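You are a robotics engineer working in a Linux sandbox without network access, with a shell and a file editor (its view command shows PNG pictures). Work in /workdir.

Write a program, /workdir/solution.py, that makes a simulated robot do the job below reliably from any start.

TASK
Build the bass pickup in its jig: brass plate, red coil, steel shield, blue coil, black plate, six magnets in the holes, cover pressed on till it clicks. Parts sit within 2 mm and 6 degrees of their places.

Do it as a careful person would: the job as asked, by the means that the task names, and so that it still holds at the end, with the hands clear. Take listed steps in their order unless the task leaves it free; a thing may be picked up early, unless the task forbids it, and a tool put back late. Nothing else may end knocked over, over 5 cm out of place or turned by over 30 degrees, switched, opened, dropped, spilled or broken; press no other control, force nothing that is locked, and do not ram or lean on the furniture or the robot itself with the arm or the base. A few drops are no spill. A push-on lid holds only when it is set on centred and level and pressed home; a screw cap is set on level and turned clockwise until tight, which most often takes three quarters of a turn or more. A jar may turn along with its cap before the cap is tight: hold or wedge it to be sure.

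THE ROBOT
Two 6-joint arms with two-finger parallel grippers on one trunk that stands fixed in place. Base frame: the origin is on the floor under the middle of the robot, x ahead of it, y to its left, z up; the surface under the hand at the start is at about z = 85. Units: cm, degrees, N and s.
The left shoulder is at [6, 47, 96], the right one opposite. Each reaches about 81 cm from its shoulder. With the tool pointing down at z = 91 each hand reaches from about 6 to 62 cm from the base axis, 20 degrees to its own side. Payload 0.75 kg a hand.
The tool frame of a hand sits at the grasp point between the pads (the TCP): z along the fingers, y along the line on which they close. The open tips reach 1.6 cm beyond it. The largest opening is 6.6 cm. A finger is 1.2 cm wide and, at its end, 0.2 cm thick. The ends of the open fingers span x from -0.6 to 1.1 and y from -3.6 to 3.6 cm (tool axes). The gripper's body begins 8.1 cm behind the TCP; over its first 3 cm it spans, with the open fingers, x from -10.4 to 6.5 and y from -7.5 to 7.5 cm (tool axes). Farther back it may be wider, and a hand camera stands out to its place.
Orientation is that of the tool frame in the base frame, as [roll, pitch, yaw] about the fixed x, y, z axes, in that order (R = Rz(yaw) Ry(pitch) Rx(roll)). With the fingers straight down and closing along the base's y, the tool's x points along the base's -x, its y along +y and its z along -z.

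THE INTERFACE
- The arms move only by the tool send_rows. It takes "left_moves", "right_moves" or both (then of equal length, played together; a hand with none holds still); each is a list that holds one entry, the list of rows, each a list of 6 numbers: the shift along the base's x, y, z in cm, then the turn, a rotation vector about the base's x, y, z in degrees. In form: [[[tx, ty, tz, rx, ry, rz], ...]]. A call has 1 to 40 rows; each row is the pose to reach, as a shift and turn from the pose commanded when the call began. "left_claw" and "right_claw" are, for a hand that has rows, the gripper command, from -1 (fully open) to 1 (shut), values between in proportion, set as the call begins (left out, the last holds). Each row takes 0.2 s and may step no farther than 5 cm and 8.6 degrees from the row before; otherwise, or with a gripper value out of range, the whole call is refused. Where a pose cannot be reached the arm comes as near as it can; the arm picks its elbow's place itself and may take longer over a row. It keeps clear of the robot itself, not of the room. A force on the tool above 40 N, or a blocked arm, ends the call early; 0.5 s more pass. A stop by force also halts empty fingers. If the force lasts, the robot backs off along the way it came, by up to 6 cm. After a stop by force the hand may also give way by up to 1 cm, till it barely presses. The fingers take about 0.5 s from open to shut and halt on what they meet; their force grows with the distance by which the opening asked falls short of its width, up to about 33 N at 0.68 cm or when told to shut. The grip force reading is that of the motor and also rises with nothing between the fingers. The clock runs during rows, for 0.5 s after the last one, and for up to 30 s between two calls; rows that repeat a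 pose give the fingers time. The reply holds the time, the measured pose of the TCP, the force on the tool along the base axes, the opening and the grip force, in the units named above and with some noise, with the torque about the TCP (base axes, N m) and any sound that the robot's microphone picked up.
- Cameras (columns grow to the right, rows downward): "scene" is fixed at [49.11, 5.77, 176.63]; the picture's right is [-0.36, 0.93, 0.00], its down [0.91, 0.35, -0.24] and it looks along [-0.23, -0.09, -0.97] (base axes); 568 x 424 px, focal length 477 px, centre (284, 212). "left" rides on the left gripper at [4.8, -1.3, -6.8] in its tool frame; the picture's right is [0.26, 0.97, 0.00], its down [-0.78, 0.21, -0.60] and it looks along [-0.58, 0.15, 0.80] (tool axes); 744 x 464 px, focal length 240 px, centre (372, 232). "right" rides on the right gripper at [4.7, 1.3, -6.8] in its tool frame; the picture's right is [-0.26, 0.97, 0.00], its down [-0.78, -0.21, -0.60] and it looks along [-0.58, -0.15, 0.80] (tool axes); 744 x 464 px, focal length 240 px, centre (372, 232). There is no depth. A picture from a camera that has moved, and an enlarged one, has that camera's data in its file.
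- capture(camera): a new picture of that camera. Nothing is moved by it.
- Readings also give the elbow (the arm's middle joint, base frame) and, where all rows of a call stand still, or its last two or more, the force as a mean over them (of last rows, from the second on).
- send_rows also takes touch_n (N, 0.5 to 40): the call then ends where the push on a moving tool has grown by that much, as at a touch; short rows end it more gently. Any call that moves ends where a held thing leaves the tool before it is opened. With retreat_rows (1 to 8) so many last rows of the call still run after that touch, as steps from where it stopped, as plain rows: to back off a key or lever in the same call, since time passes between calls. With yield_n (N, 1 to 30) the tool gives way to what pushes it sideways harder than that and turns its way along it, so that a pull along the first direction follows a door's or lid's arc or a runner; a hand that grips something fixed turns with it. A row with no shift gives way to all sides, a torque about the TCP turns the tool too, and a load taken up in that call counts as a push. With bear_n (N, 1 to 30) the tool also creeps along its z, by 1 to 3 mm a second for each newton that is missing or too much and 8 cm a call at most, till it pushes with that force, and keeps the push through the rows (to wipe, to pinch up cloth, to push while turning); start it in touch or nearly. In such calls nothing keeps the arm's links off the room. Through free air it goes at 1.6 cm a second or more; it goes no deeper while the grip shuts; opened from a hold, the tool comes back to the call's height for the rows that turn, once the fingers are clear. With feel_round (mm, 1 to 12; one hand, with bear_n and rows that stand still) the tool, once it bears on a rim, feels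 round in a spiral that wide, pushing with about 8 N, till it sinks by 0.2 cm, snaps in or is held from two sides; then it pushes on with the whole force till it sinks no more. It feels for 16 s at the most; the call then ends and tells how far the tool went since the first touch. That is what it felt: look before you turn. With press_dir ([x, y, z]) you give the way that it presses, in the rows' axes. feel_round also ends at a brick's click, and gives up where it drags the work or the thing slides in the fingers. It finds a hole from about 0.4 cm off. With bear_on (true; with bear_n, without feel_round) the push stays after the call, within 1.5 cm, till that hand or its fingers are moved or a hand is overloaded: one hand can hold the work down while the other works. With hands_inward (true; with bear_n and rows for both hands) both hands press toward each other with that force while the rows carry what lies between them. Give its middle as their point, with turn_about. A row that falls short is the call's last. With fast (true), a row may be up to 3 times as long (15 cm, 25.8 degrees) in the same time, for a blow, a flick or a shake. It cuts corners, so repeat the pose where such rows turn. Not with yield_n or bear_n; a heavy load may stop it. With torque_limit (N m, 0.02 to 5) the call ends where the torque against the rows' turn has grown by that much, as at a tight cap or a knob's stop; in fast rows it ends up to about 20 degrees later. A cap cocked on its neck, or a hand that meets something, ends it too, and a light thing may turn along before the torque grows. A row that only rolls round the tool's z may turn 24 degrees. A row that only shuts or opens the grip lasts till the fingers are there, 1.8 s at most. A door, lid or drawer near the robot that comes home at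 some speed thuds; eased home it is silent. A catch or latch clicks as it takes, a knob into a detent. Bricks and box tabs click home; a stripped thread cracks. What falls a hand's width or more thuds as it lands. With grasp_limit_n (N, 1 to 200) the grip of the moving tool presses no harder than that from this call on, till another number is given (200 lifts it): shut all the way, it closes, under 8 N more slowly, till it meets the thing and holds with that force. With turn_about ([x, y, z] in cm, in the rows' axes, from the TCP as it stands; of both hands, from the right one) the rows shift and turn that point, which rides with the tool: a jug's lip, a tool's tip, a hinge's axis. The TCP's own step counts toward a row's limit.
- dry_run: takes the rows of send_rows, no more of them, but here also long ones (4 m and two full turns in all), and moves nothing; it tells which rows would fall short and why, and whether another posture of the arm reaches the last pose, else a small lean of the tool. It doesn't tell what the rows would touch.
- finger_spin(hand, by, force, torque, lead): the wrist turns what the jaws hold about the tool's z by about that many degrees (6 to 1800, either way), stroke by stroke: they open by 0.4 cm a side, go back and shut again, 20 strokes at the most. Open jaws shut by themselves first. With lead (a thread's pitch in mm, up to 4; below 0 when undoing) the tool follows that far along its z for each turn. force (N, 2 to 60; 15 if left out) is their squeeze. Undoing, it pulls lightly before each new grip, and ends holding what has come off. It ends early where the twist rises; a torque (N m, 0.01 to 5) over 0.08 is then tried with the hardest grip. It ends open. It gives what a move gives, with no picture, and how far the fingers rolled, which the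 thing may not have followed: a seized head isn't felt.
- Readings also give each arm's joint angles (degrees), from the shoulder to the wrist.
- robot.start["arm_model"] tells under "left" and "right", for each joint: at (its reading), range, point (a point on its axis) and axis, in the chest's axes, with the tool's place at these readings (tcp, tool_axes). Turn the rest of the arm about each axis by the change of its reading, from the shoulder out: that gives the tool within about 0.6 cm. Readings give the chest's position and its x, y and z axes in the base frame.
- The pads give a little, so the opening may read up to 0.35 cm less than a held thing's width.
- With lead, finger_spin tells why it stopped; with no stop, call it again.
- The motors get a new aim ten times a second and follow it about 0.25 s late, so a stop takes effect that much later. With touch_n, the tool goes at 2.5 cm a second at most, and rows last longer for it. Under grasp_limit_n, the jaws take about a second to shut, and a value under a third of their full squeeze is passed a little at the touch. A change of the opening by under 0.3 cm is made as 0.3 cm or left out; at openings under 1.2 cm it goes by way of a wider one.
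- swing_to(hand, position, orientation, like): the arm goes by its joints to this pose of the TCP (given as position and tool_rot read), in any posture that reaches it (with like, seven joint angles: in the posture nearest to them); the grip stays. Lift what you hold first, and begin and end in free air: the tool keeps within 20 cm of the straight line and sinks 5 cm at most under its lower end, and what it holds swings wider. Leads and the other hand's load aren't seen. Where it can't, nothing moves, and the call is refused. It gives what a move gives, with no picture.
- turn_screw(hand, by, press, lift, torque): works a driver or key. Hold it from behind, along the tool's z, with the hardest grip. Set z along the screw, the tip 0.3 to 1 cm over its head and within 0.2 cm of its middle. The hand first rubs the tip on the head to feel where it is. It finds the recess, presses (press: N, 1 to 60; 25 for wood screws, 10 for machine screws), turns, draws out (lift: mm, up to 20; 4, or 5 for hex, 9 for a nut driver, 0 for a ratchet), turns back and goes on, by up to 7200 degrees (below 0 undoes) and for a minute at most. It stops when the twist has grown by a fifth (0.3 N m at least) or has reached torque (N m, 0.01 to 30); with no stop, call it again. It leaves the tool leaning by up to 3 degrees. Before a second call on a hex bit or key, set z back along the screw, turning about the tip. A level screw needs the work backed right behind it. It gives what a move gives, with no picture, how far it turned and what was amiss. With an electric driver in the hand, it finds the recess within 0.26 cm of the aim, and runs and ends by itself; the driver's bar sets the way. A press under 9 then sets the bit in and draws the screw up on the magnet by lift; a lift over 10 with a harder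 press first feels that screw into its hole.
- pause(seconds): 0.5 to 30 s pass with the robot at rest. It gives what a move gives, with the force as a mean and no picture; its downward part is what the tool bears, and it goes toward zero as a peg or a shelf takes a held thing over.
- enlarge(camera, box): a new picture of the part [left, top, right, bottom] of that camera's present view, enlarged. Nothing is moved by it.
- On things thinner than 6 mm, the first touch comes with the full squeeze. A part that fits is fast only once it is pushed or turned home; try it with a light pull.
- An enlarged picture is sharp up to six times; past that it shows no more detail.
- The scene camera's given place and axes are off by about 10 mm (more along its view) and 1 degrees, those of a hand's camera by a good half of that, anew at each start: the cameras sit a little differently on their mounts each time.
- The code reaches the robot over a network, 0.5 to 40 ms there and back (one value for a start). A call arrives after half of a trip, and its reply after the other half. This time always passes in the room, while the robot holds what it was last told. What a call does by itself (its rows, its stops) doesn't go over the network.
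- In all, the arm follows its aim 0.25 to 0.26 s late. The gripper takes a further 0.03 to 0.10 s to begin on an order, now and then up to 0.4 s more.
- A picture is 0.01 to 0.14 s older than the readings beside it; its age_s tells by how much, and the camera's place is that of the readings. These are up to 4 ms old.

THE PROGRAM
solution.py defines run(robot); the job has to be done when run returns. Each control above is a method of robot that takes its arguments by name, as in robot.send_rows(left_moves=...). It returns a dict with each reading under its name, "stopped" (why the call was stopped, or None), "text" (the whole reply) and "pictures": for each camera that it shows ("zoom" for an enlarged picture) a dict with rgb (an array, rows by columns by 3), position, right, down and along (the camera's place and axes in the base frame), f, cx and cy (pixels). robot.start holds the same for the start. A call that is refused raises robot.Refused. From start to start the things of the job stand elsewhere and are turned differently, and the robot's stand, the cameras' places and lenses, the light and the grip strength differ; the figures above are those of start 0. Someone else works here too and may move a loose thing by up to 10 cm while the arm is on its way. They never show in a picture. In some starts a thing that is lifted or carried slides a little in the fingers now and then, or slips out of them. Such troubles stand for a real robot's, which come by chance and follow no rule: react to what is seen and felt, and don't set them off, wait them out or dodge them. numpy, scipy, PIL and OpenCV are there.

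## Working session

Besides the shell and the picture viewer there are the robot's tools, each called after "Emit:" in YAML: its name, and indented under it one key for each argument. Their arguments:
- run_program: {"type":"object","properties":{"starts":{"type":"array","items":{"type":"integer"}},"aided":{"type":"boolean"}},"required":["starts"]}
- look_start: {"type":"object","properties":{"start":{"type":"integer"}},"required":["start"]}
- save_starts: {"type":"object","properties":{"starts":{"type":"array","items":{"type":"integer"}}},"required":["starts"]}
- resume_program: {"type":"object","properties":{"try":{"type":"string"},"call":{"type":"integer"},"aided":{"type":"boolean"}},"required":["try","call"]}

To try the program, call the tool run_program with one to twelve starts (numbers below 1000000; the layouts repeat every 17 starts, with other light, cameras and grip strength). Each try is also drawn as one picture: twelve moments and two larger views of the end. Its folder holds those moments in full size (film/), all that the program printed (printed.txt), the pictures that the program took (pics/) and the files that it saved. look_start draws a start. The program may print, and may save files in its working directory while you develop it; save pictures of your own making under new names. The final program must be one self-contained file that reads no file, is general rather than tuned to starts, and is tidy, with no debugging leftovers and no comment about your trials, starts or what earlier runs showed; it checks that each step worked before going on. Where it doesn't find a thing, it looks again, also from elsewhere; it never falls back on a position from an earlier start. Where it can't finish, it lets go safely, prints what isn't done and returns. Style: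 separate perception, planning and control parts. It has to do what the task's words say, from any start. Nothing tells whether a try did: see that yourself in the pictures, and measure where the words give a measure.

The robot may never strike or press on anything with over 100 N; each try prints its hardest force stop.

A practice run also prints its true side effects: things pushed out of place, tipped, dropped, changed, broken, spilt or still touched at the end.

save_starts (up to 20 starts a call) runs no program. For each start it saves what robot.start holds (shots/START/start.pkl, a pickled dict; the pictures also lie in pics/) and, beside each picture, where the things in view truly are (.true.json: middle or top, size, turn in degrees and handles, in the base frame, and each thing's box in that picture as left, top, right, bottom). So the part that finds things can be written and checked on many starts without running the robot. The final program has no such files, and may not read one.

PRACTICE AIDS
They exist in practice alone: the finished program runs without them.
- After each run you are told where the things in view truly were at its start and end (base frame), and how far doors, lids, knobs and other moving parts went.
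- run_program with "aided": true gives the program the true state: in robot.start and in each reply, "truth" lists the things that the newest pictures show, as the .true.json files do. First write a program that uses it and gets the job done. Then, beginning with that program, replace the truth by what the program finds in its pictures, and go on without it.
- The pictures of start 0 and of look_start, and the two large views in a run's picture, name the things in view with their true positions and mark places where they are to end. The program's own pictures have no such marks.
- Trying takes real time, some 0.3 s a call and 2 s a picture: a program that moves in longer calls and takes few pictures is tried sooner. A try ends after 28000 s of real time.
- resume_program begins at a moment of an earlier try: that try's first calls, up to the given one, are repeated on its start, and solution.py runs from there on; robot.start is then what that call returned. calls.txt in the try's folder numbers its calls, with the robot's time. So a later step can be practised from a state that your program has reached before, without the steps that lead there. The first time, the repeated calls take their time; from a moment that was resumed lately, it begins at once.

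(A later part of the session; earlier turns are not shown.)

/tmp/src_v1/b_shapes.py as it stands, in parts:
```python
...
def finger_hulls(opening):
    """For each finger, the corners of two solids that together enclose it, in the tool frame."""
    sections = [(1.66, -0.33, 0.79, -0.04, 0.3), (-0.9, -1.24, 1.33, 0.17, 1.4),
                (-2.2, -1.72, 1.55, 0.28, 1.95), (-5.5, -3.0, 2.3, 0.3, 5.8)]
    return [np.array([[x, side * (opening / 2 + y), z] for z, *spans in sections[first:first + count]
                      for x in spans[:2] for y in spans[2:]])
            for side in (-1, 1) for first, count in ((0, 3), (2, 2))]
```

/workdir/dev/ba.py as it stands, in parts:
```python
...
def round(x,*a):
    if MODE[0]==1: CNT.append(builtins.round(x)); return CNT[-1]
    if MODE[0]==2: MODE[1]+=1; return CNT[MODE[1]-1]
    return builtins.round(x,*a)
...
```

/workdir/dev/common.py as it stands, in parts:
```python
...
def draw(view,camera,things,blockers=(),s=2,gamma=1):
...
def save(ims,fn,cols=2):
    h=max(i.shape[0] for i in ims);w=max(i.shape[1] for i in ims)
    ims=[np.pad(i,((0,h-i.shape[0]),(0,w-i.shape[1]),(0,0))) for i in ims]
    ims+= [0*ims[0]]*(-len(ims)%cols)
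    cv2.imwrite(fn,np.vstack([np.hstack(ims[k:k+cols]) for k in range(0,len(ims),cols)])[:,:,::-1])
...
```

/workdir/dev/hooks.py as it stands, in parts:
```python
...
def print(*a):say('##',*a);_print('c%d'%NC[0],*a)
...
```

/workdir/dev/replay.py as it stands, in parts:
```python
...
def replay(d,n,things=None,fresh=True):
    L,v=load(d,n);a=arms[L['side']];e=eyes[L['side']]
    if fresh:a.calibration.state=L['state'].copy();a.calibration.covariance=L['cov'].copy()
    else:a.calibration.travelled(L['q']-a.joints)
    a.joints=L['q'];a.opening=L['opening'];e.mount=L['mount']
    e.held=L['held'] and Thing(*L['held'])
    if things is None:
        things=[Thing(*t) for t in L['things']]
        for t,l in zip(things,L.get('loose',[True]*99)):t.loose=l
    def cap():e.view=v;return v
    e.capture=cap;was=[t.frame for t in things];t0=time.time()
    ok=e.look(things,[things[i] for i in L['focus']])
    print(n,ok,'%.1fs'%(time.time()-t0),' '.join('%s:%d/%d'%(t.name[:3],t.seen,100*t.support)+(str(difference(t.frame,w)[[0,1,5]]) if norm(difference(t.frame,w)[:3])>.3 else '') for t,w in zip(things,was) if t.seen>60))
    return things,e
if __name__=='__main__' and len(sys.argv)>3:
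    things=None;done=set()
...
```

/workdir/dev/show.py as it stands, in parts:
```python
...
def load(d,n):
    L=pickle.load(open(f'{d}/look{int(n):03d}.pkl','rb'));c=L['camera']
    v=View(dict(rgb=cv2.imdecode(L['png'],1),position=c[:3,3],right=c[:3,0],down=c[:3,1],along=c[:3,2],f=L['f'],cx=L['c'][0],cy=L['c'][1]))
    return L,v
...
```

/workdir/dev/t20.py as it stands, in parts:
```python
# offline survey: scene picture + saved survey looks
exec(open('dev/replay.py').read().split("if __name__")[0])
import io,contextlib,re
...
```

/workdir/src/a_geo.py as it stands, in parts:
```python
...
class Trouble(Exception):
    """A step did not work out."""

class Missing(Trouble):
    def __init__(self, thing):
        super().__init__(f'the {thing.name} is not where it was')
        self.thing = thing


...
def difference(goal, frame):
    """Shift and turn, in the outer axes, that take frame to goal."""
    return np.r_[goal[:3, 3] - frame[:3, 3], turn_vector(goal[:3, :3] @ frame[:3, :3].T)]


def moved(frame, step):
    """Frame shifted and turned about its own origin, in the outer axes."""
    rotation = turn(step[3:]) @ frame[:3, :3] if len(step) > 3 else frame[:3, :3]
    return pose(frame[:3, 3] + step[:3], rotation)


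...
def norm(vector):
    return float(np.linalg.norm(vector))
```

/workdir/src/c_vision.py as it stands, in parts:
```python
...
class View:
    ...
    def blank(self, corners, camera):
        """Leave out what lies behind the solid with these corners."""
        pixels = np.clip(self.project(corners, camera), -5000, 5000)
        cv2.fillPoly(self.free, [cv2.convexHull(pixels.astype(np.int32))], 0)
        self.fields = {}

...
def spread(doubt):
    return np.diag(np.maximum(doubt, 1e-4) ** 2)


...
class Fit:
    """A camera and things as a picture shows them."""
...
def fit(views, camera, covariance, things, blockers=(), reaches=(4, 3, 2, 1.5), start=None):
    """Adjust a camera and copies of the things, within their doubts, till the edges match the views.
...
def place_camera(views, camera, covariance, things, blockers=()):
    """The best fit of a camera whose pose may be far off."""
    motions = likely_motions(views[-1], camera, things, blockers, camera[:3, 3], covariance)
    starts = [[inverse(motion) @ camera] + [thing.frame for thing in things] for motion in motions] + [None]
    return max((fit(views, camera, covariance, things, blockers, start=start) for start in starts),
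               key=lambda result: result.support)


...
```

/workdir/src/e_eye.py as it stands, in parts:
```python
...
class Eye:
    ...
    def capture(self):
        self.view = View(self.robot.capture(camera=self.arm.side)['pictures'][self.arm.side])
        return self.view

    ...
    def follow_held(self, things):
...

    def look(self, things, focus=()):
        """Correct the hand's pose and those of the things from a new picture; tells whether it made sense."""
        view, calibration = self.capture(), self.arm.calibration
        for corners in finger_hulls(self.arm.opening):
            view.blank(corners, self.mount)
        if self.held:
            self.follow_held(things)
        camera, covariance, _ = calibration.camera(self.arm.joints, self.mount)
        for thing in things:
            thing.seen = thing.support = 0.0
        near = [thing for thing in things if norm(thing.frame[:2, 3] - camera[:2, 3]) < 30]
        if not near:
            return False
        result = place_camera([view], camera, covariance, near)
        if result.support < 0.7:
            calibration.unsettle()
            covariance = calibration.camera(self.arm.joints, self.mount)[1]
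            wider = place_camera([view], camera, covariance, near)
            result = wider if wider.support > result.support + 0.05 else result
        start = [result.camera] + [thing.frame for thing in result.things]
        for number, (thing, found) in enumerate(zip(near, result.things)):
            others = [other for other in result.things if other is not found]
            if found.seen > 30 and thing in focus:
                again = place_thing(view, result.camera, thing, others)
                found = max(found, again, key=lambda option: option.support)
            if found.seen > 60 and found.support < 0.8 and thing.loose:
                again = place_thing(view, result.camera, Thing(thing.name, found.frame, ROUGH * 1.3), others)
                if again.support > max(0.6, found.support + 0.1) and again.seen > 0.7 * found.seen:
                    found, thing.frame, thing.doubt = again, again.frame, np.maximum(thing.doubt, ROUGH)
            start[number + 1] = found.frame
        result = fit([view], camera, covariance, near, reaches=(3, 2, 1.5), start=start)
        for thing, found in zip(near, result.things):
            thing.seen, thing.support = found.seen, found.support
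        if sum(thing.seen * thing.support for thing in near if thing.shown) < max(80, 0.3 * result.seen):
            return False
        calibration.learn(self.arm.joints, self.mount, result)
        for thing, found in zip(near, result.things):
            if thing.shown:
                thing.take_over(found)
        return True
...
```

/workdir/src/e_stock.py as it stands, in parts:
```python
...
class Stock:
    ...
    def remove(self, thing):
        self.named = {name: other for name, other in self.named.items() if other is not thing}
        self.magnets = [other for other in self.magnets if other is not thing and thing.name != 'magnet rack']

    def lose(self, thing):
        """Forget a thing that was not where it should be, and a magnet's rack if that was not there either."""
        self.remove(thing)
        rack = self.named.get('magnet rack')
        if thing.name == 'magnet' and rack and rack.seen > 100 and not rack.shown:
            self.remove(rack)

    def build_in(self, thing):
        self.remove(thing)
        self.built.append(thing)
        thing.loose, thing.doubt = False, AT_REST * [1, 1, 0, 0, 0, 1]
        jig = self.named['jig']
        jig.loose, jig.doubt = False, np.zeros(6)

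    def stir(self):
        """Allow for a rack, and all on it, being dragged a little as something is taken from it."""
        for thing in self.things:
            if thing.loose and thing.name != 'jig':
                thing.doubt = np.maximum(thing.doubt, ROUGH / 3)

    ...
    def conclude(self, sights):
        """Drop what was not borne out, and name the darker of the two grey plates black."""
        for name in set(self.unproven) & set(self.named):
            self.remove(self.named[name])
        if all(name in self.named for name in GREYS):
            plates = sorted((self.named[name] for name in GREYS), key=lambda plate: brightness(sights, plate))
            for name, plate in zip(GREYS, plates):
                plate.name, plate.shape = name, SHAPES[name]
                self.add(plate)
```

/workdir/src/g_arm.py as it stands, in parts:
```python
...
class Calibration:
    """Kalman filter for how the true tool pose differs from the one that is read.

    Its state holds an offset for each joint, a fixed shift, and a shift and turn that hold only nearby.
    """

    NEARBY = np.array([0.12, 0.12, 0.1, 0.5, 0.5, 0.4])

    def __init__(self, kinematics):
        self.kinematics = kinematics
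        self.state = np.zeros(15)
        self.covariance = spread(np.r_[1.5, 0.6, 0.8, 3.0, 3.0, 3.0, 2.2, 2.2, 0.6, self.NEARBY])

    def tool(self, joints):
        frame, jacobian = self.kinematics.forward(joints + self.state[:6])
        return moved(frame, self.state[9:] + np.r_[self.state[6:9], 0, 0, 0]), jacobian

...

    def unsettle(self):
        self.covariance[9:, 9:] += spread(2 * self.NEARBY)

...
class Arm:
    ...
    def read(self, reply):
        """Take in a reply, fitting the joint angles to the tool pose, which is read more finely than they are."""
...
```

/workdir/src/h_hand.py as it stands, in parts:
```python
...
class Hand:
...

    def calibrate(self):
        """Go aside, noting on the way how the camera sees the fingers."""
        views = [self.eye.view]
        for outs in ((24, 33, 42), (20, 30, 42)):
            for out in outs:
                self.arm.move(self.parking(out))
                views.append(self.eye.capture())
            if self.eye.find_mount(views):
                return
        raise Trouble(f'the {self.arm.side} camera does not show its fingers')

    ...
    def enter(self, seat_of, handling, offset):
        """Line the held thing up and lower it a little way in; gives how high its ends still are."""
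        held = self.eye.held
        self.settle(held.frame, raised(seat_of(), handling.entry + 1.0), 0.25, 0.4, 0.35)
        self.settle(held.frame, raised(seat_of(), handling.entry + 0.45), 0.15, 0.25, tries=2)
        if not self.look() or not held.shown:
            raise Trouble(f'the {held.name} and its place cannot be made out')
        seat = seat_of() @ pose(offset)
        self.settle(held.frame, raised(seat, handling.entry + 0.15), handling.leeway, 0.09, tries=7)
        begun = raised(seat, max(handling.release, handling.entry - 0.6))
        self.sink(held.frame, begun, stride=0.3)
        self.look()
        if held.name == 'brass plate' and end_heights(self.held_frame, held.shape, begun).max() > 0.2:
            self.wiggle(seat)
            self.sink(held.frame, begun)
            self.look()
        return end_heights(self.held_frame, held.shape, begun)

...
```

```bash
cd /workdir && sed -n '60,98p' runs/018_start45/trace.txt | sed 's/  */ /g' | cut -c1-200; python dev/show.py runs/018_start45 20 22 23 24 26 27 cols=2
```

```text
 L20 c95 r ok=1 d=[-0.01 -0.08 -0.05 0.97 -0.55 0.33] ste:580/95 moved [ 0.2 -0.16 0. -0. -0. -0.52]
 settle 0.25 n=1 [ 0.13 -0.12 0.06 0.06 -0.59 0.55] 
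 L21 c98 r ok=1 d=[ 0.02 0.04 -0. 0.13 -0.01 0.14] ste:640/95 moved [-0.01 -0.01 0. -0. 0. -0.1 ]
 settle 0.15 n=1 [-0.09 0.03 0.02 -0.26 -0.51 0.4 ] 
 sink n=1 [-0.01 0.03 0.16 -0.02 -0.67 0.36] 
 sink n=2 [-0.03 -0.01 0.08 -0.03 -0.67 0.38] 
 shut: opening 2.58 force 31.1
== insert c104 t=164
 L22 c106 r ok=1 d=[ 0.15 -0.27 -0. 0.83 -0.49 0.53] jig:392/15 held 582/86 [-0.03 0.02 0.08 -0.16 -0.29 0.55]
 settle 0.25 n=1 [ 0.1 -0.1 -0.3 -0.07 -0.44 0.12] 
 settle 0.15 n=2 [ 0.17 -0.06 0.06 -0.13 -0.39 0.19] 
 L23 c110 r ok=1 d=[ 0.08 -0.01 0.02 -0.14 -0.03 0.18] jig:562/14 held 582/87 [-0.01 -0. -0. -0.06 0.02 0.02]
 settle 0.05 n=5 [ 0.03 0.02 -0.02 -0.05 -0.35 0.11] 
 sink n=2 [ 0.02 0.13 0.13 -0.11 -0.28 0.11] 
 L24 c118 r ok=1 d=[0.06 0.02 0.02 0.28 0. 0.01] jig:609/22 held 582/87 [-0. 0. -0. 0.08 -0.02 0.01]
=> enter [-0.06 -0.15] 
 sink n=5 [-0.03 -0.02 -0.13 -1.44 0.45 0.38] B
 L25 c125 r ok=1 d=[ 0.02 -0.01 -0.02 0.08 -0.16 0.14] jig:641/21 ste:610/91 moved [ 0.05 -0. 0.21 0.36 -0.27 -0.08]
=> inspect False [ 0.05 -0. 0.21 0.36 -0.27 -0.08]
 L26 c128 r ok=1 d=[ 0.06 -0.09 -0.05 -0.1 -0.1 -0.01] jig:588/15 cov:148/34 ste:587/90 moved [ 0.05 0.03 0.16 -0.14 -0.07 -0.09]
=> inspect True [ 0.06 0.09 0. 0. -0. -0.09]
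== take blue coil left tilt 0 c129 t=197
 L27 c131 l ok=0 d=[ 0. 0. 0. -0. -0. 0.] cov:832/54 blu:1730/48 moved [0. 0. 0. 0. 0. 0.]
 closer blue coil 1852/82 [-0.62 -0.47 1.04 -0.53 1.07 -0.06]
 settle 0.25 n=1 [ 0.14 0.06 -0.13 0.37 0.22 0.19] 
 L28 c134 l ok=1 d=[ 0.03 -0.06 -0.03 0.9 0.04 0.03] cov:692/33 blu:2090/86 moved [ 0.06 0.02 -0.01 -0.09 -0.01 0.12]
 settle 0.15 n=1 [ 0.06 0.02 -0.01 -0.59 0.15 0.44] 
 sink n=1 [ 0.11 -0.08 -0.03 -0.59 0.11 0.49] 
 sink n=1 [ 0.07 -0.13 0.03 -0.88 -0.25 0.47] 
 shut: opening 2.58 force 30.9
== insert c139 t=213
 L29 c141 l ok=1 d=[ 0.21 0.07 -0.04 0.97 -0.39 -0.51] jig:227/5 held 2142/92 [-0.06 0.09 0. 0.19 0.03 0.14]
 settle 0.25 n=1 [ 0. -0.17 0.13 -0.19 -0.29 0.05] 
 settle 0.15 n=1 [ 0.04 -0.03 -0.03 -0.27 -0.32 0.07] 
 L30 c144 l ok=1 d=[ 0.22 0.48 -0.25 -0.73 -1.14 -1.07] jig:261/63 bra:106/20 ste:122/48 held 2140/91 [-0. 0. -0. -0.06 0.06 -0.01]
 settle 0.05 n=4 [-0.01 -0. -0.04 -0.13 0.61 1. ] 
 sink n=2 [-0.06 0.1 -0.63 0.59 1. 1.01] B
 L31 c151 l ok=1 d=[-0.01 0.03 -0.09 -0.26 -0.24 -0.06] jig:468/41 bra:149/22 red:132/43 held 2150/92 [-0.01 -0. -0.02 0.08 -0.39 0.05]
=> enter [0.7 0.44] 
```

View /workdir/dev/a.png

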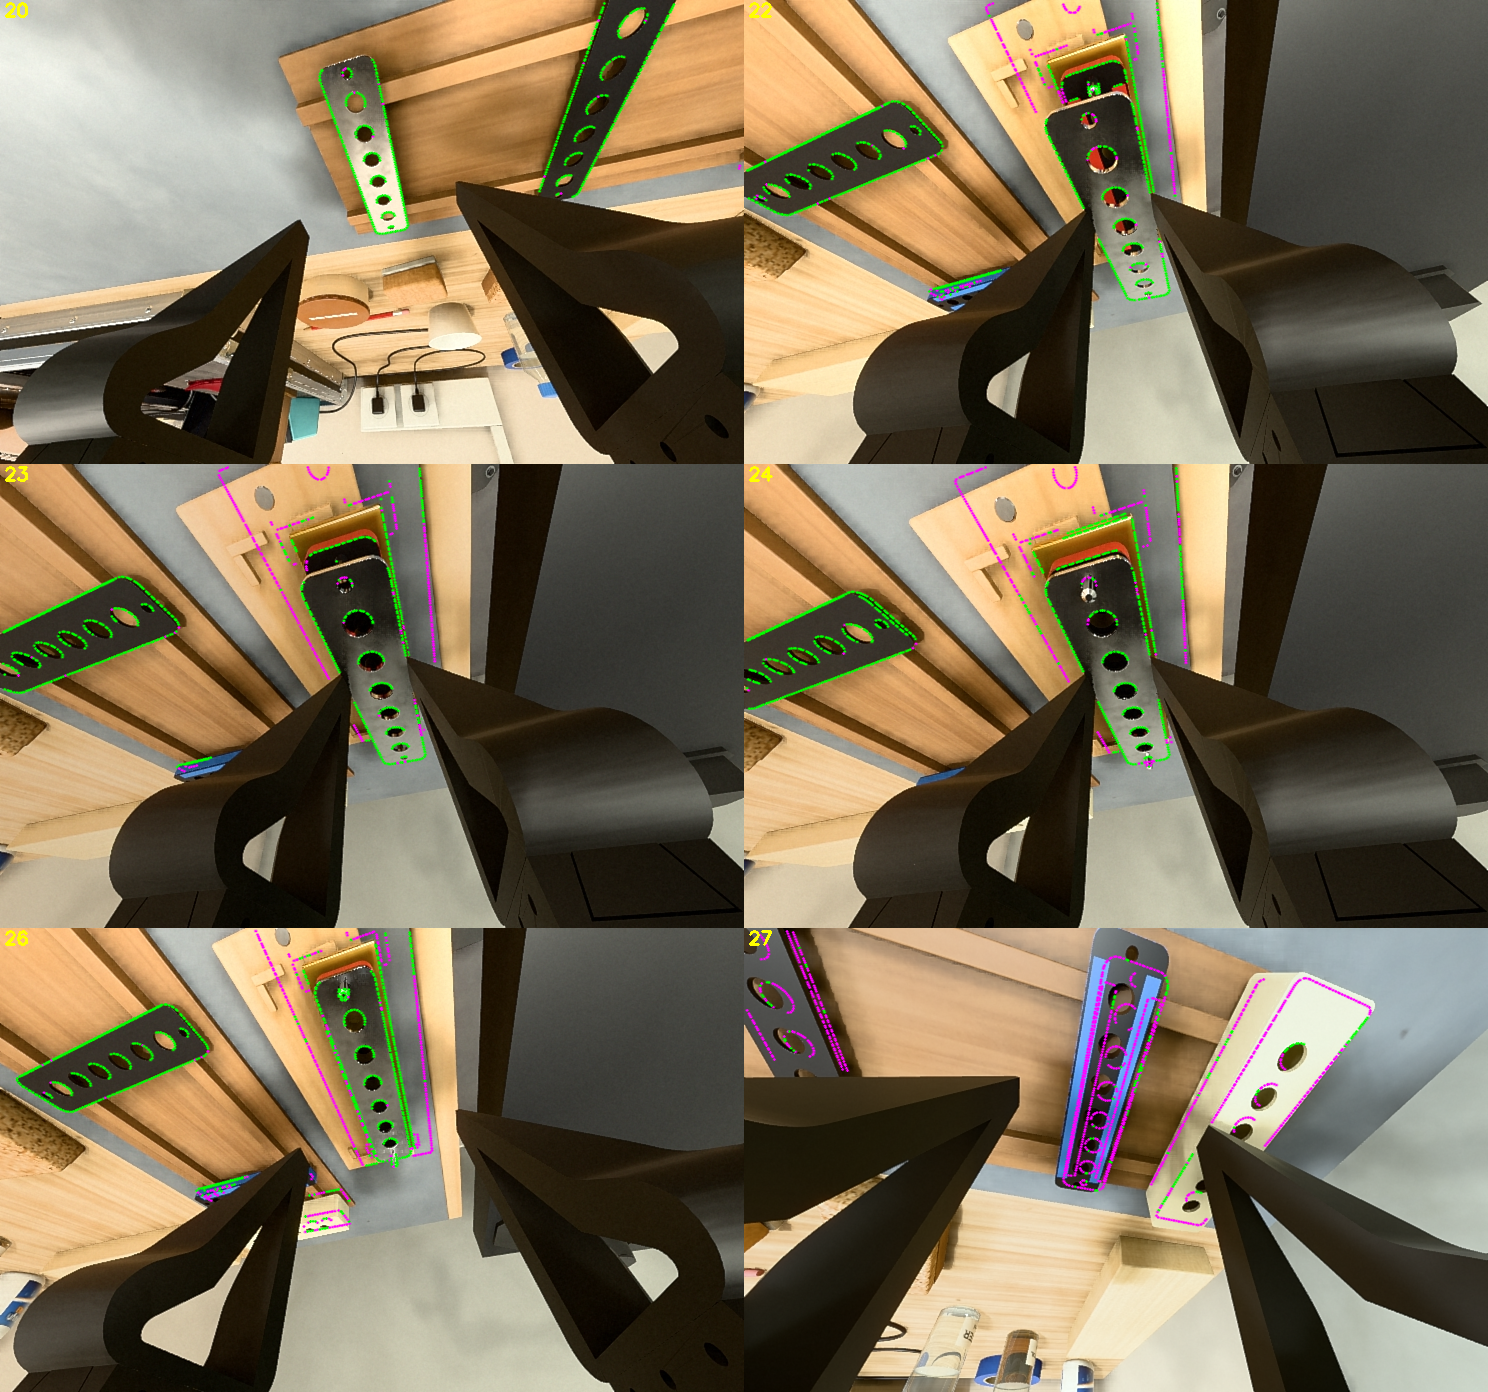

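```bash
cd /workdir && sed -n '9,58p' runs/018_start45/trace.txt | sed 's/  */ /g' | grep -vE 'settle|shut' | cut -c1-200; python dev/show.py runs/018_start45 10 13 14 15 16 18 cols=2
```

```text
== take brass plate left tilt 0 c23 t=46
 L5 c25 l ok=1 d=[-0.28 -0.23 -0.41 0.28 -0.71 -0.17] bra:832/37 moved [0. 0. 0. 0. 0. 0.]
 closer brass plate 791/86 [ 0.24 0.36 -0.52 -1.67 0.38 0.73]
 L6 c28 l ok=1 d=[-0.03 -0.1 -0.14 -0.46 -0.42 -0.12] blu:1020/48 bra:1032/80 moved [-0. -0.03 -0.01 -0.07 0.02 0.02]
 sink n=0 [-0. -0.03 0.03 0.38 0.16 -0.14] 
 sink n=2 [ 0.02 -0.03 0.03 0.52 0.24 -0.13] 
== insert c33 t=64
 L7 c35 l ok=1 d=[ 0.21 0.52 -0.81 -0.71 -1.05 -0.61] jig:190/81 held 991/83 [-0.07 -0.01 -0.05 0.55 0.27 -0.22]
 L8 c39 l ok=1 d=[ 0.08 -0.08 -0.08 -0.12 0.34 -0.42] jig:480/47 mag:227/59 held 984/75 [-0. -0. -0. 0.03 -0.06 -0. ]
 sink n=2 [-0. -0.04 0.03 -0.3 -0.95 0.2 ] 
 L9 c49 l ok=1 d=[-0. -0.01 0.04 0.17 -0.31 -0.06] jig:586/42 held 988/72 [ 0. -0. -0.01 0.05 -0.08 -0.01]
=> enter [-0.03 0.05] 
 sink n=0 [-0.01 -0.04 -0.01 -0.39 -0.7 0.24] 
 L10 c51 l ok=1 d=[-0.04 -0.02 0. 0.03 -0.34 0.09] jig:678/42 bra:915/67 moved [ 0.02 0.03 -0.29 -2.22 0.13 -0.2 ]
 closer brass plate 915/67 [0. 0. 0. 0. 0. 0.]
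=> inspect True [-0.04 0.09 -0. -0. 0. 0.12]
== take red coil right tilt 10 c54 t=99
 L11 c56 r ok=1 d=[-0.25 0.38 0.14 0.32 0.16 0.53] blu:952/41 red:1387/80 moved [-0.01 -0.1 0. -0. 0. 0.96]
 L12 c59 r ok=1 d=[-0.07 -0.01 -0.07 0.38 -0.34 0.09] blu:402/31 red:1600/82 moved [ 0.02 -0.04 0. -0. 0. -0.06]
 sink n=1 [ 0.05 0.02 0.08 -0.26 0.23 -0.46] 
 sink n=1 [ 0.06 0.09 0.06 -0.25 0.21 -0.46] 
== insert c64 t=115
 L13 c66 r ok=1 d=[ 0.1 -0.1 0.13 1.36 -0.63 -0.09] jig:394/7 blu:475/56 held 1487/90 [-0.03 -0.06 0.03 -0.36 0.66 -0.36]
 L14 c69 r ok=1 d=[ 0. 0.07 0.04 -0.01 0.06 0.02] jig:552/5 held 1490/88 [-0. -0. 0. -0. 0. 0.]
 sink n=2 [-0.01 -0.05 -0.66 -0.47 0.17 0.08] B
 L15 c74 r ok=1 d=[-0.03 -0.04 0.06 0.15 -0.05 0.17] jig:578/4 held 1490/88 [-0. -0. 0. 0.02 0.02 0. ]
=> enter [0.79 0.66] 
 L16 c76 r ok=1 d=[ 0.02 -0.07 0.02 0.08 0.02 0.02] jig:449/7 held 1490/89 [-0. -0. 0. 0.02 -0.01 0.01]
 L17 c79 r ok=1 d=[-0.02 -0.04 0.02 -0. -0.01 0.21] jig:589/5 held 1490/86 [ 0. -0. 0. 0. 0. 0.]
 sink n=2 [ 0.06 0.08 0.12 -0.81 0.36 -0.1 ] 
 L18 c83 r ok=1 d=[-0.03 0.01 0. -0.59 0.06 0.2 ] jig:632/10 held 1490/88 [-0. 0. 0. -0. 0.03 -0. ]
=> enter [-0.11 -0.15] 
 sink n=6 [-0.04 -0.11 -0.31 -1.81 1.06 -0.17] B
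 L19 c91 r ok=1 d=[ 0.04 -0.12 -0.36 0.61 -1.85 0.21] jig:689/14 red:1260/87 moved [ 0.06 0.01 0.02 -0.24 0.5 0.15]
=> inspect True [ 0.07 0.03 0. -0. -0. 0.22]
```

View /workdir/dev/a.png

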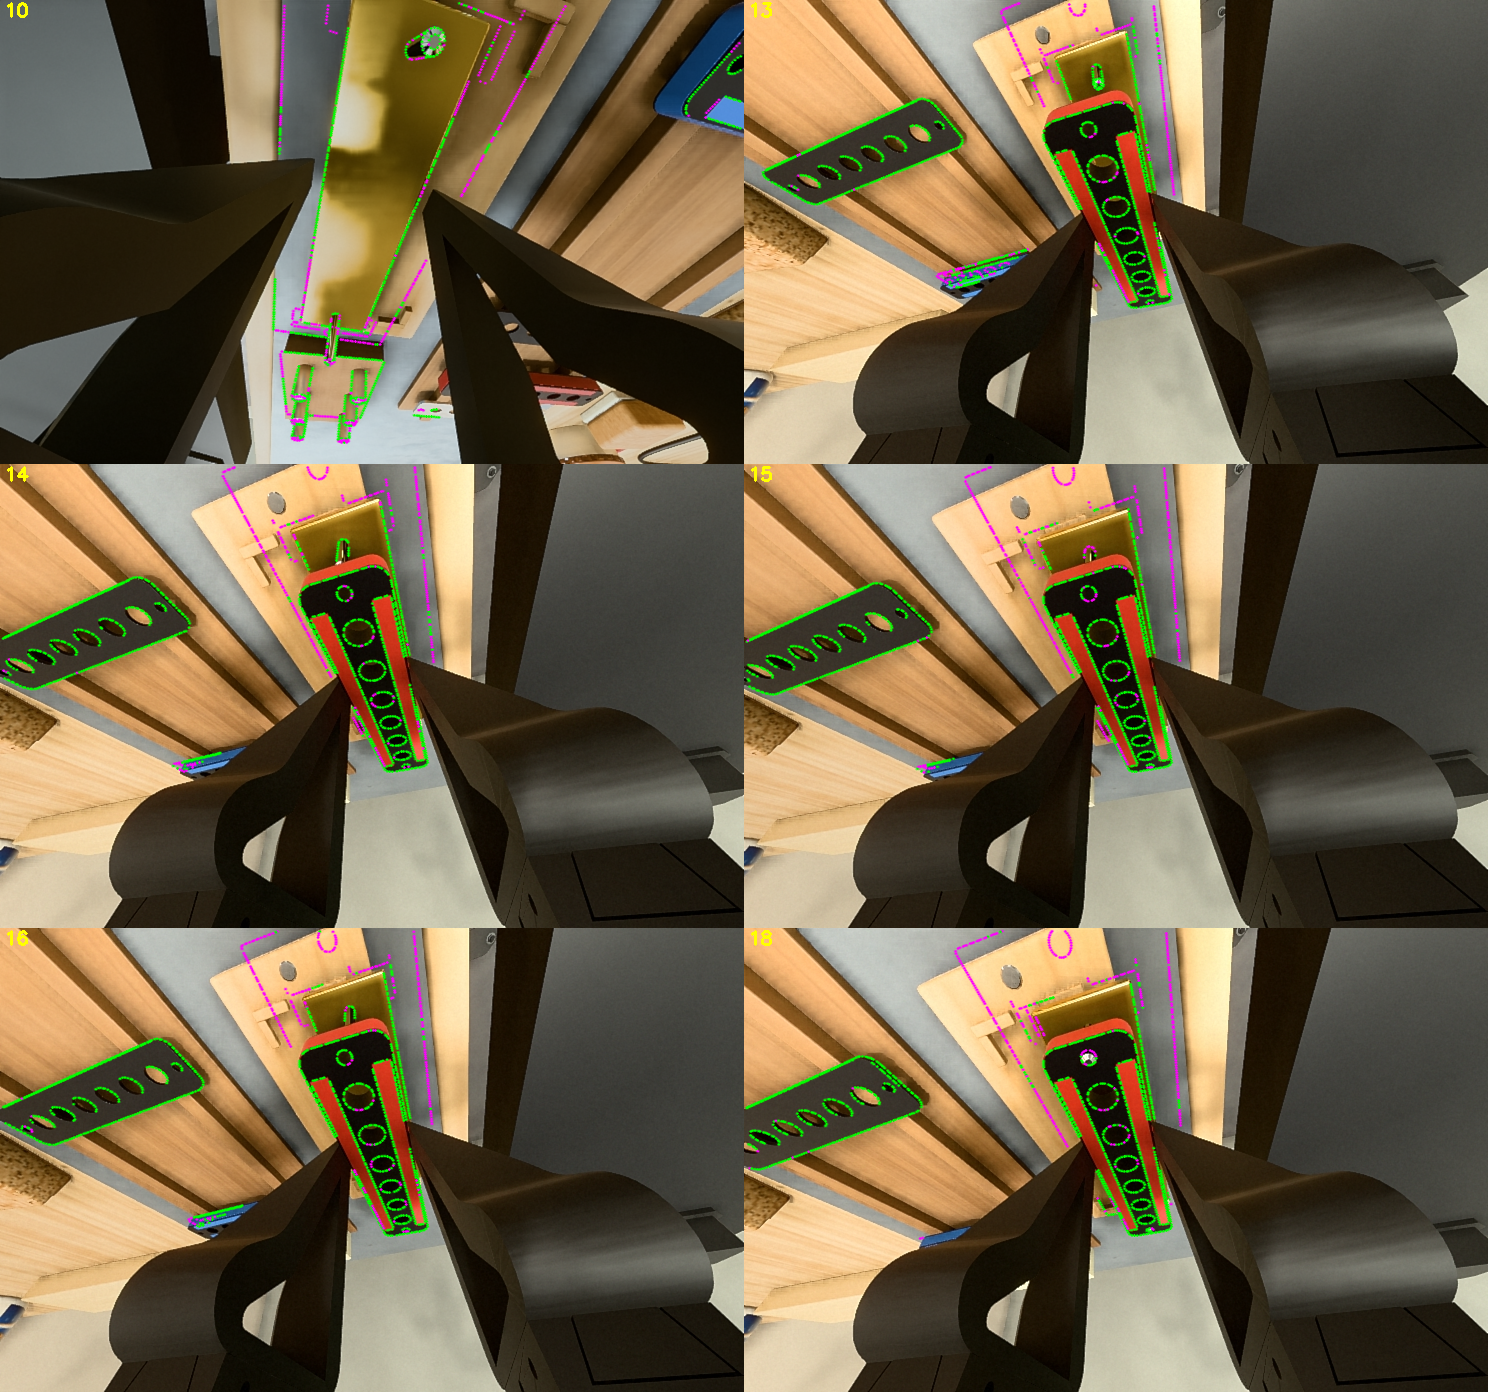

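```bash
cd /workdir && python - <<'E'
p='src/e_eye.py';s=open(p).read()
a=s.index('    def look(self');b=s.index('        start = [result.camera]')
s=s[:a]+'''    def search_camera(self, things, widening=0):
        self.arm.calibration.unsettle(widening)
        camera, covariance, _ = self.arm.calibration.camera(self.arm.joints, self.mount)
        return place_camera([self.view], camera, covariance, things)

    def find_camera(self, things):
        """Fit the camera to all the things; where they disagree, the jig counts, as it cannot have moved."""
        result = self.search_camera(things)
        if result.support < 0.7:
            wider = self.search_camera(things, 2)
            result = wider if wider.support > result.support + 0.05 else result
        work = Fit(result.camera, result.covariance, [thing for thing in result.things if not thing.loose])
        if work.seen > 150 and work.support < 0.7:
            anchored = self.search_camera([thing for thing in things if not thing.loose], 4)
            if anchored.seen > 0.7 * work.seen and anchored.support > max(0.7, work.support + 0.1):
                result = fit([self.view], anchored.camera, anchored.covariance, things)
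        return result

    def look(self, things, focus=()):
        """Correct the hand's pose and those of the things from a new picture; tells whether it made sense."""
        view, calibration = self.capture(), self.arm.calibration
        for corners in finger_hulls(self.arm.opening):
            view.blank(corners, self.mount)
        if self.held:
            self.follow_held(things)
        for thing in things:
            thing.seen = thing.support = 0.0
        near = [thing for thing in things if norm(thing.frame[:2, 3] - self.camera[:2, 3]) < 30]
        if not near:
            return False
        result = self.find_camera(near)
'''+s[b:]
s=s.replace('''        result = fit([view], camera, covariance, near, reaches=(3, 2, 1.5), start=start)
''','''        camera, covariance, _ = calibration.camera(self.arm.joints, self.mount)
        result = fit([view], camera, covariance, near, reaches=(3, 2, 1.5), start=start)
''')
open(p,'w').write(s)
p='src/g_arm.py';s=open(p).read()
s=s.replace('''    def unsettle(self):
        self.covariance[9:, 9:] += spread(2 * self.NEARBY)''','''    def unsettle(self, factor):
        self.covariance[9:, 9:] += spread(factor * self.NEARBY)''')
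open(p,'w').write(s)
p='src/e_stock.py';s=open(p).read()
s=s.replace('''        jig = self.named['jig']
        jig.loose, jig.doubt = False, np.zeros(6)
''','''        self.named['jig'].doubt = np.zeros(6)
''')
s=s.replace("if thing.loose and thing.name != 'jig':","if thing.loose:")
s=s.replace('''            self.remove(self.named[name])
        if all(''','''            self.remove(self.named[name])
        if 'jig' in self.named:
            self.named['jig'].loose = False
        if all(''')
open(p,'w').write(s)
p='dev/replay.py';s=open(p).read()
s=s.replace("t.loose=l\n","t.loose=l and (t.name!='jig' or n<5)\n")
open(p,'w').write(s)
E
python dev/replay.py runs/018_start41 11 14; python dev/replay.py runs/018_start45 7 14;python dev/replay.py runs/018_start43 10 14
```

```text
11 False 2.0s jig:378/48 mag:105/73 red:295/75[ 1.27 -0.24  1.52] bla:622/37 mag:63/77
12 True 2.9s jig:675/61 mag:152/74[-0.02  0.94  0.16] bla:680/36 mag:71/56 mag:86/82[-0.05  0.67  0.  ] mag:70/65
13 True 2.6s jig:579/76 mag:155/91 bla:707/28 mag:72/49 mag:88/71
14 True 2.7s jig:567/77 mag:152/89[-0.02 -0.38 -0.28] bla:710/28 mag:70/70 mag:86/65
7 False 2.1s jig:350/41 mag:157/74 blu:1232/35 red:62/89 mag:66/72 mag:65/89 mag:70/62 mag:78/84 mag:87/81
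8 True 2.6s jig:500/18 mag:230/61 blu:312/91 mag:72/60 mag:86/58 mag:101/74[-0.12  0.8   0.01] mag:70/73 mag:86/66 mag:103/72
9 True 2.3s jig:588/39 mag:255/65[-0.04  1.24  0.45] blu:172/81 mag:75/58 mag:83/57 mag:106/75 mag:73/62 mag:88/58 mag:107/73
10 True 3.5s jig:667/38 mag:250/69 blu:180/78 bra:1033/64 mag:72/55 mag:86/64 mag:106/77 mag:73/66 mag:90/58 mag:110/72
11 True 1.2s mag:77/95[-0.2  -1.01 -0.59] blu:807/36 red:1385/83[-0.   -0.42  0.75] bla:555/89 ste:335/84
12 True 0.5s blu:397/28 red:1602/82 bla:655/77 ste:287/88
13 True 0.8s jig:396/13 blu:510/41 bla:837/97 bra:283/19
14 True 0.8s jig:552/6 blu:210/46 bla:855/97 bra:168/76
10 False 2.6s jig:271/91 mag:155/65 blu:1547/19 mag:61/74[-0.12 -0.3  -0.  ] mag:68/76[ 0.19 -0.87  0.  ] mag:68/81
11 True 3.5s jig:532/75 mag:217/75[-0.03 -0.43  0.4 ] blu:1230/18 mag:61/76 mag:72/77 mag:86/83 mag:65/62 mag:75/48 mag:90/62
12 True 3.6s jig:635/33 mag:200/42 blu:882/76 mag:61/62 mag:67/68 mag:88/55 mag:71/57 mag:95/65
13 True 2.9s jig:736/36 mag:195/41 blu:807/76 bra:954/53 mag:61/58 mag:70/69 mag:91/78[-0.09  0.79  0.  ] mag:71/61 mag:95/71
14 True 0.6s blu:582/83 red:1147/85 bla:597/94 ste:327/88
```

```bash
cd /workdir && cat > dev/t21.py <<'E'
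exec(open('dev/replay.py').read().split("if __name__")[0])
ims=[]
for d,n in [('41',11),('41',12),('45',8),('45',10),('43',12),('43',13)]:
    things,e=replay('runs/018_start'+d,n);v=e.view
    jig=[t for t in things if t.name=='jig'];L=load('runs/018_start'+d,n)[0]
    a=e.arm;a.calibration.state=L['state'].copy()
    for w in (4,8):
        a.calibration.covariance=L['cov'].copy();t0=time.time();r=e.search_camera(jig,w);print('   ',w,'%d/%d'%(r.seen,100*r.support),difference(r.camera,e.camera),'%.1fs'%(time.time()-t0))
    ims.append(draw(v,r.camera,r.things,s=1))
save(ims,'dev/a.png',2)
E
python dev/t21.py
```

```text
11 False 2.3s jig:378/48 mag:105/73 red:295/75[ 1.27 -0.24  1.52] bla:622/37 mag:63/77
    4 309/90 [-0.14 -0.61 -0.02 -0.51 -0.1   0.13] 0.2s
    8 384/66 [-0.42 -0.44  1.94  3.39 -2.46 -0.39] 0.8s
12 True 3.1s jig:675/61 mag:152/74[-0.02  0.94  0.16] bla:680/36 mag:71/56 mag:86/82[-0.05  0.67  0.  ] mag:70/65
    4 723/60 [ 0.1   0.09  0.06  0.31  0.68 -0.07] 1.0s
    8 721/61 [ 0.17  0.1   0.08  0.31  1.1  -0.06] 1.2s
8 True 3.8s jig:500/18 mag:230/61 blu:312/91 mag:72/60 mag:86/58 mag:101/74[-0.12  0.8   0.01] mag:70/73 mag:86/66 mag:103/72
    4 698/52 [-0.81  0.06 -0.78  1.06 -1.67 -1.97] 1.5s
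    8 658/58 [-0.25  0.25 -1.49 -1.53 -1.05 -3.7 ] 1.4s
10 True 4.0s jig:667/38 mag:250/69 blu:180/78 bra:1033/64 mag:72/55 mag:86/64 mag:106/77 mag:73/66 mag:90/58 mag:110/72
    4 835/66 [-1.69 -0.78  0.53  3.17 -1.44 -0.09] 0.8s
    8 839/59 [-1.7  -0.86  0.55  3.36 -1.21 -0.09] 0.6s
12 True 2.8s jig:635/33 mag:200/42 blu:882/76 mag:61/62 mag:67/68 mag:88/55 mag:71/57 mag:95/65
    4 768/60 [-0.86  0.47  0.93  3.52 -2.08  1.48] 0.9s
    8 676/63 [-1.04 -1.54  0.91  6.96 -3.08  3.59] 1.0s
13 True 3.2s jig:736/36 mag:195/41 blu:807/76 bra:954/53 mag:61/58 mag:70/69 mag:91/78[-0.09  0.79  0.  ] mag:71/61 mag:95/71
    4 732/50 [ 0.52  0.12 -1.1  -2.16 -0.6  -1.23] 0.8s
    8 676/57 [ 0.45 -0.69 -1.03 -0.82 -1.   -0.56] 1.0s
```

View /workdir/dev/a.png

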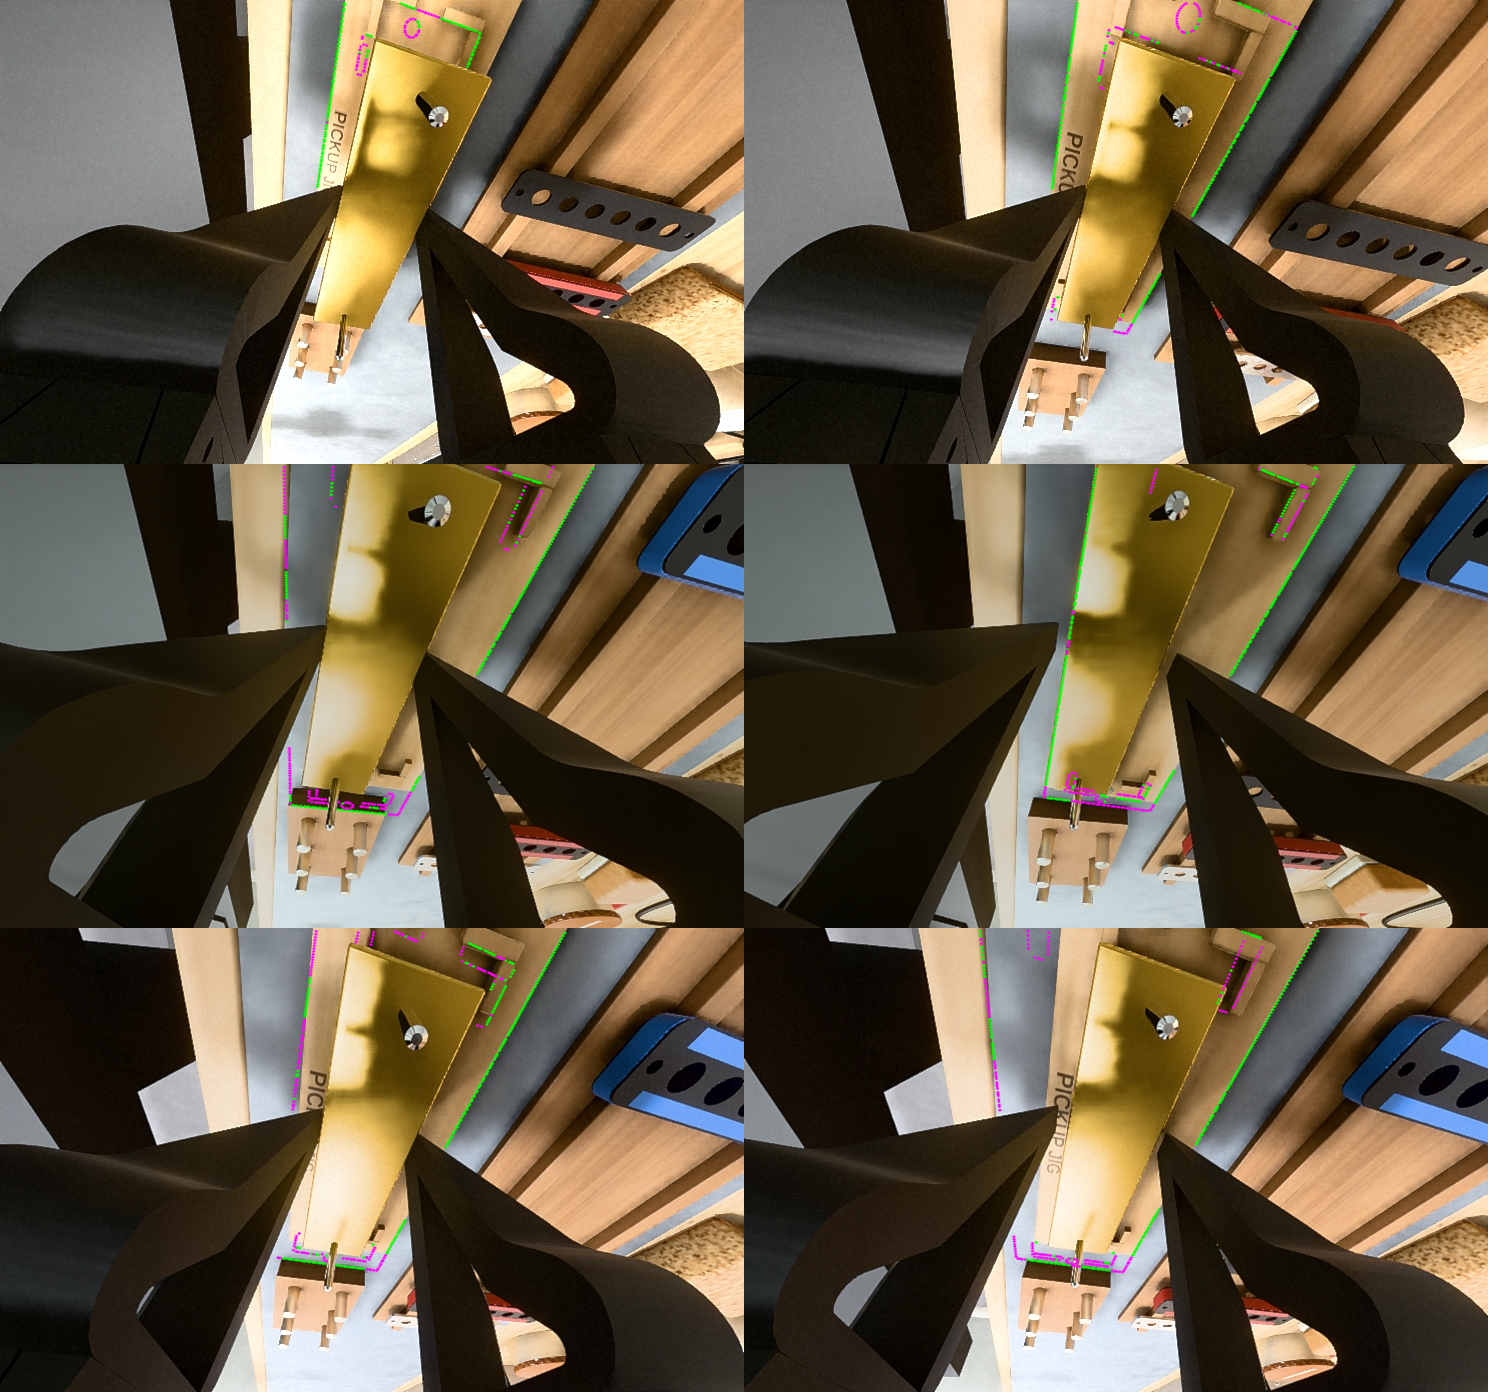

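```bash
cd /workdir && python - <<'E'
p='src/e_eye.py';s=open(p).read()
a=s.index('    def search_camera');b=s.index('    def look(self')
s=s[:a]+s[b:]
s=s.replace('''        result = self.find_camera(near)
''','''        result = place_camera([view], camera, covariance, near)
        if result.support < 0.7:
            calibration.unsettle()
            covariance = calibration.camera(self.arm.joints, self.mount)[1]
            wider = place_camera([view], camera, covariance, near)
            result = wider if wider.support > result.support + 0.05 else result
''')
s=s.replace('''        camera, covariance, _ = calibration.camera(self.arm.joints, self.mount)
        result = fit([view]''','''        result = fit([view]''')
s=s.replace('''        for thing in things:
            thing.seen = thing.support = 0.0
        near = [thing for thing in things if norm(thing.frame[:2, 3] - self.camera[:2, 3]) < 30]''','''        camera, covariance, _ = calibration.camera(self.arm.joints, self.mount)
        for thing in things:
            thing.seen = thing.support = 0.0
        near = [thing for thing in things if norm(thing.frame[:2, 3] - camera[:2, 3]) < 30]''')
open(p,'w').write(s)
p='src/g_arm.py';s=open(p).read()
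s=s.replace('''    def unsettle(self, factor):
        self.covariance[9:, 9:] += spread(factor * self.NEARBY)''','''    def unsettle(self):
        self.covariance[9:, 9:] += spread(2 * self.NEARBY)

    def distrust(self):
        self.covariance += spread(self.UNKNOWN / 2)''')
s=s.replace('''0.5, 0.5, 0.4])
''','''0.5, 0.5, 0.4])
    UNKNOWN = np.r_[1.5, 0.6, 0.8, 3.0, 3.0, 3.0, 2.2, 2.2, 0.6, NEARBY]
''').replace("spread(np.r_[1.5, 0.6, 0.8, 3.0, 3.0, 3.0, 2.2, 2.2, 0.6, self.NEARBY])","spread(self.UNKNOWN)")
open(p,'w').write(s)
p='src/e_stock.py';s=open(p).read()
s=s.replace('''        self.remove(thing)
        rack = self.named.get('magnet rack')''','''        if thing.loose:
            self.remove(thing)
        rack = self.named.get('magnet rack')''')
s=s.replace('''    def build_in(self''','''    def forget(self):
        for thing in self.things:
            if thing.loose:
                self.remove(thing)

    def build_in(self''')
open(p,'w').write(s)
p='src/h_hand.py';s=open(p).read()
s=s.replace('''        if not self.look() or not held.shown:
            raise Trouble(f'the {held.name} and its place cannot be made out')
''','''        self.look_at_work()
        if not held.shown:
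            raise Trouble(f'the {held.name} cannot be made out in the fingers')
''')
s=s.replace('''    def calibrate(self):''','''    def look_at_work(self, *focus):
        """A look that has to show the jig where it is thought to be."""
        jig = self.stock.named['jig']
        if not self.look(*focus) or jig.seen > 150 and not jig.shown:
            raise Lost('the jig is not seen where it should be')

    def calibrate(self):''')
open(p,'w').write(s)
p='src/a_geo.py';s=open(p).read()
s=s.replace('''class Missing(Trouble):''','''class Lost(Trouble):
    """The pictures do not agree with what is believed of the bench."""


class Missing(Trouble):''')
open(p,'w').write(s)
p='src/e_stock.py';s=open(p).read()
s=s.replace('''        if thing.loose:
            self.remove(thing)
        rack =''','''        self.remove(thing)
        rack =''')
open(p,'w').write(s)
E
python - <<'E'
import glob,re,numpy as np,pickle,collections
# jig support at looks over the jig in good runs (old measure)
for d in sorted(glob.glob('runs/017_*')+['runs/018_start36']):
    v=[]
    for f in sorted(glob.glob(d+'/look*.pkl')):
        L=pickle.load(open(f,'rb'))
        for t,s in zip(L['post'],L['sup']):
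            if t[0]=='jig' and np.linalg.norm(t[1][:2,3]-L['tool'][:2,3])<7 and L['n']>8:v.append((round(s[1],2),int(s[0]),L['n']))
    print(d,len(v),sorted(v)[:5],min(x[1] for x in v))
E
```

```text
runs/017_start14 68 [(np.float64(0.8), 779, 10), (np.float64(0.85), 713, 9), (np.float64(0.87), 521, 82), (np.float64(0.88), 450, 92), (np.float64(0.89), 473, 100)] 223
runs/017_start18 69 [(np.float64(0.73), 210, 36), (np.float64(0.73), 232, 37), (np.float64(0.74), 246, 38), (np.float64(0.74), 525, 82), (np.float64(0.78), 142, 98)] 71
runs/017_start27 52 [(np.float64(0.77), 822, 10), (np.float64(0.81), 763, 9), (np.float64(0.89), 553, 57), (np.float64(0.9), 421, 13), (np.float64(0.91), 546, 67)] 224
runs/017_start8 66 [(np.float64(0.68), 547, 79), (np.float64(0.68), 598, 80), (np.float64(0.79), 677, 11), (np.float64(0.82), 242, 83), (np.float64(0.82), 625, 98)] 194
runs/018_start36 53 [(np.float64(0.89), 165, 73), (np.float64(0.9), 380, 42), (np.float64(0.91), 188, 40), (np.float64(0.91), 294, 41), (np.float64(0.91), 429, 43)] 165
```

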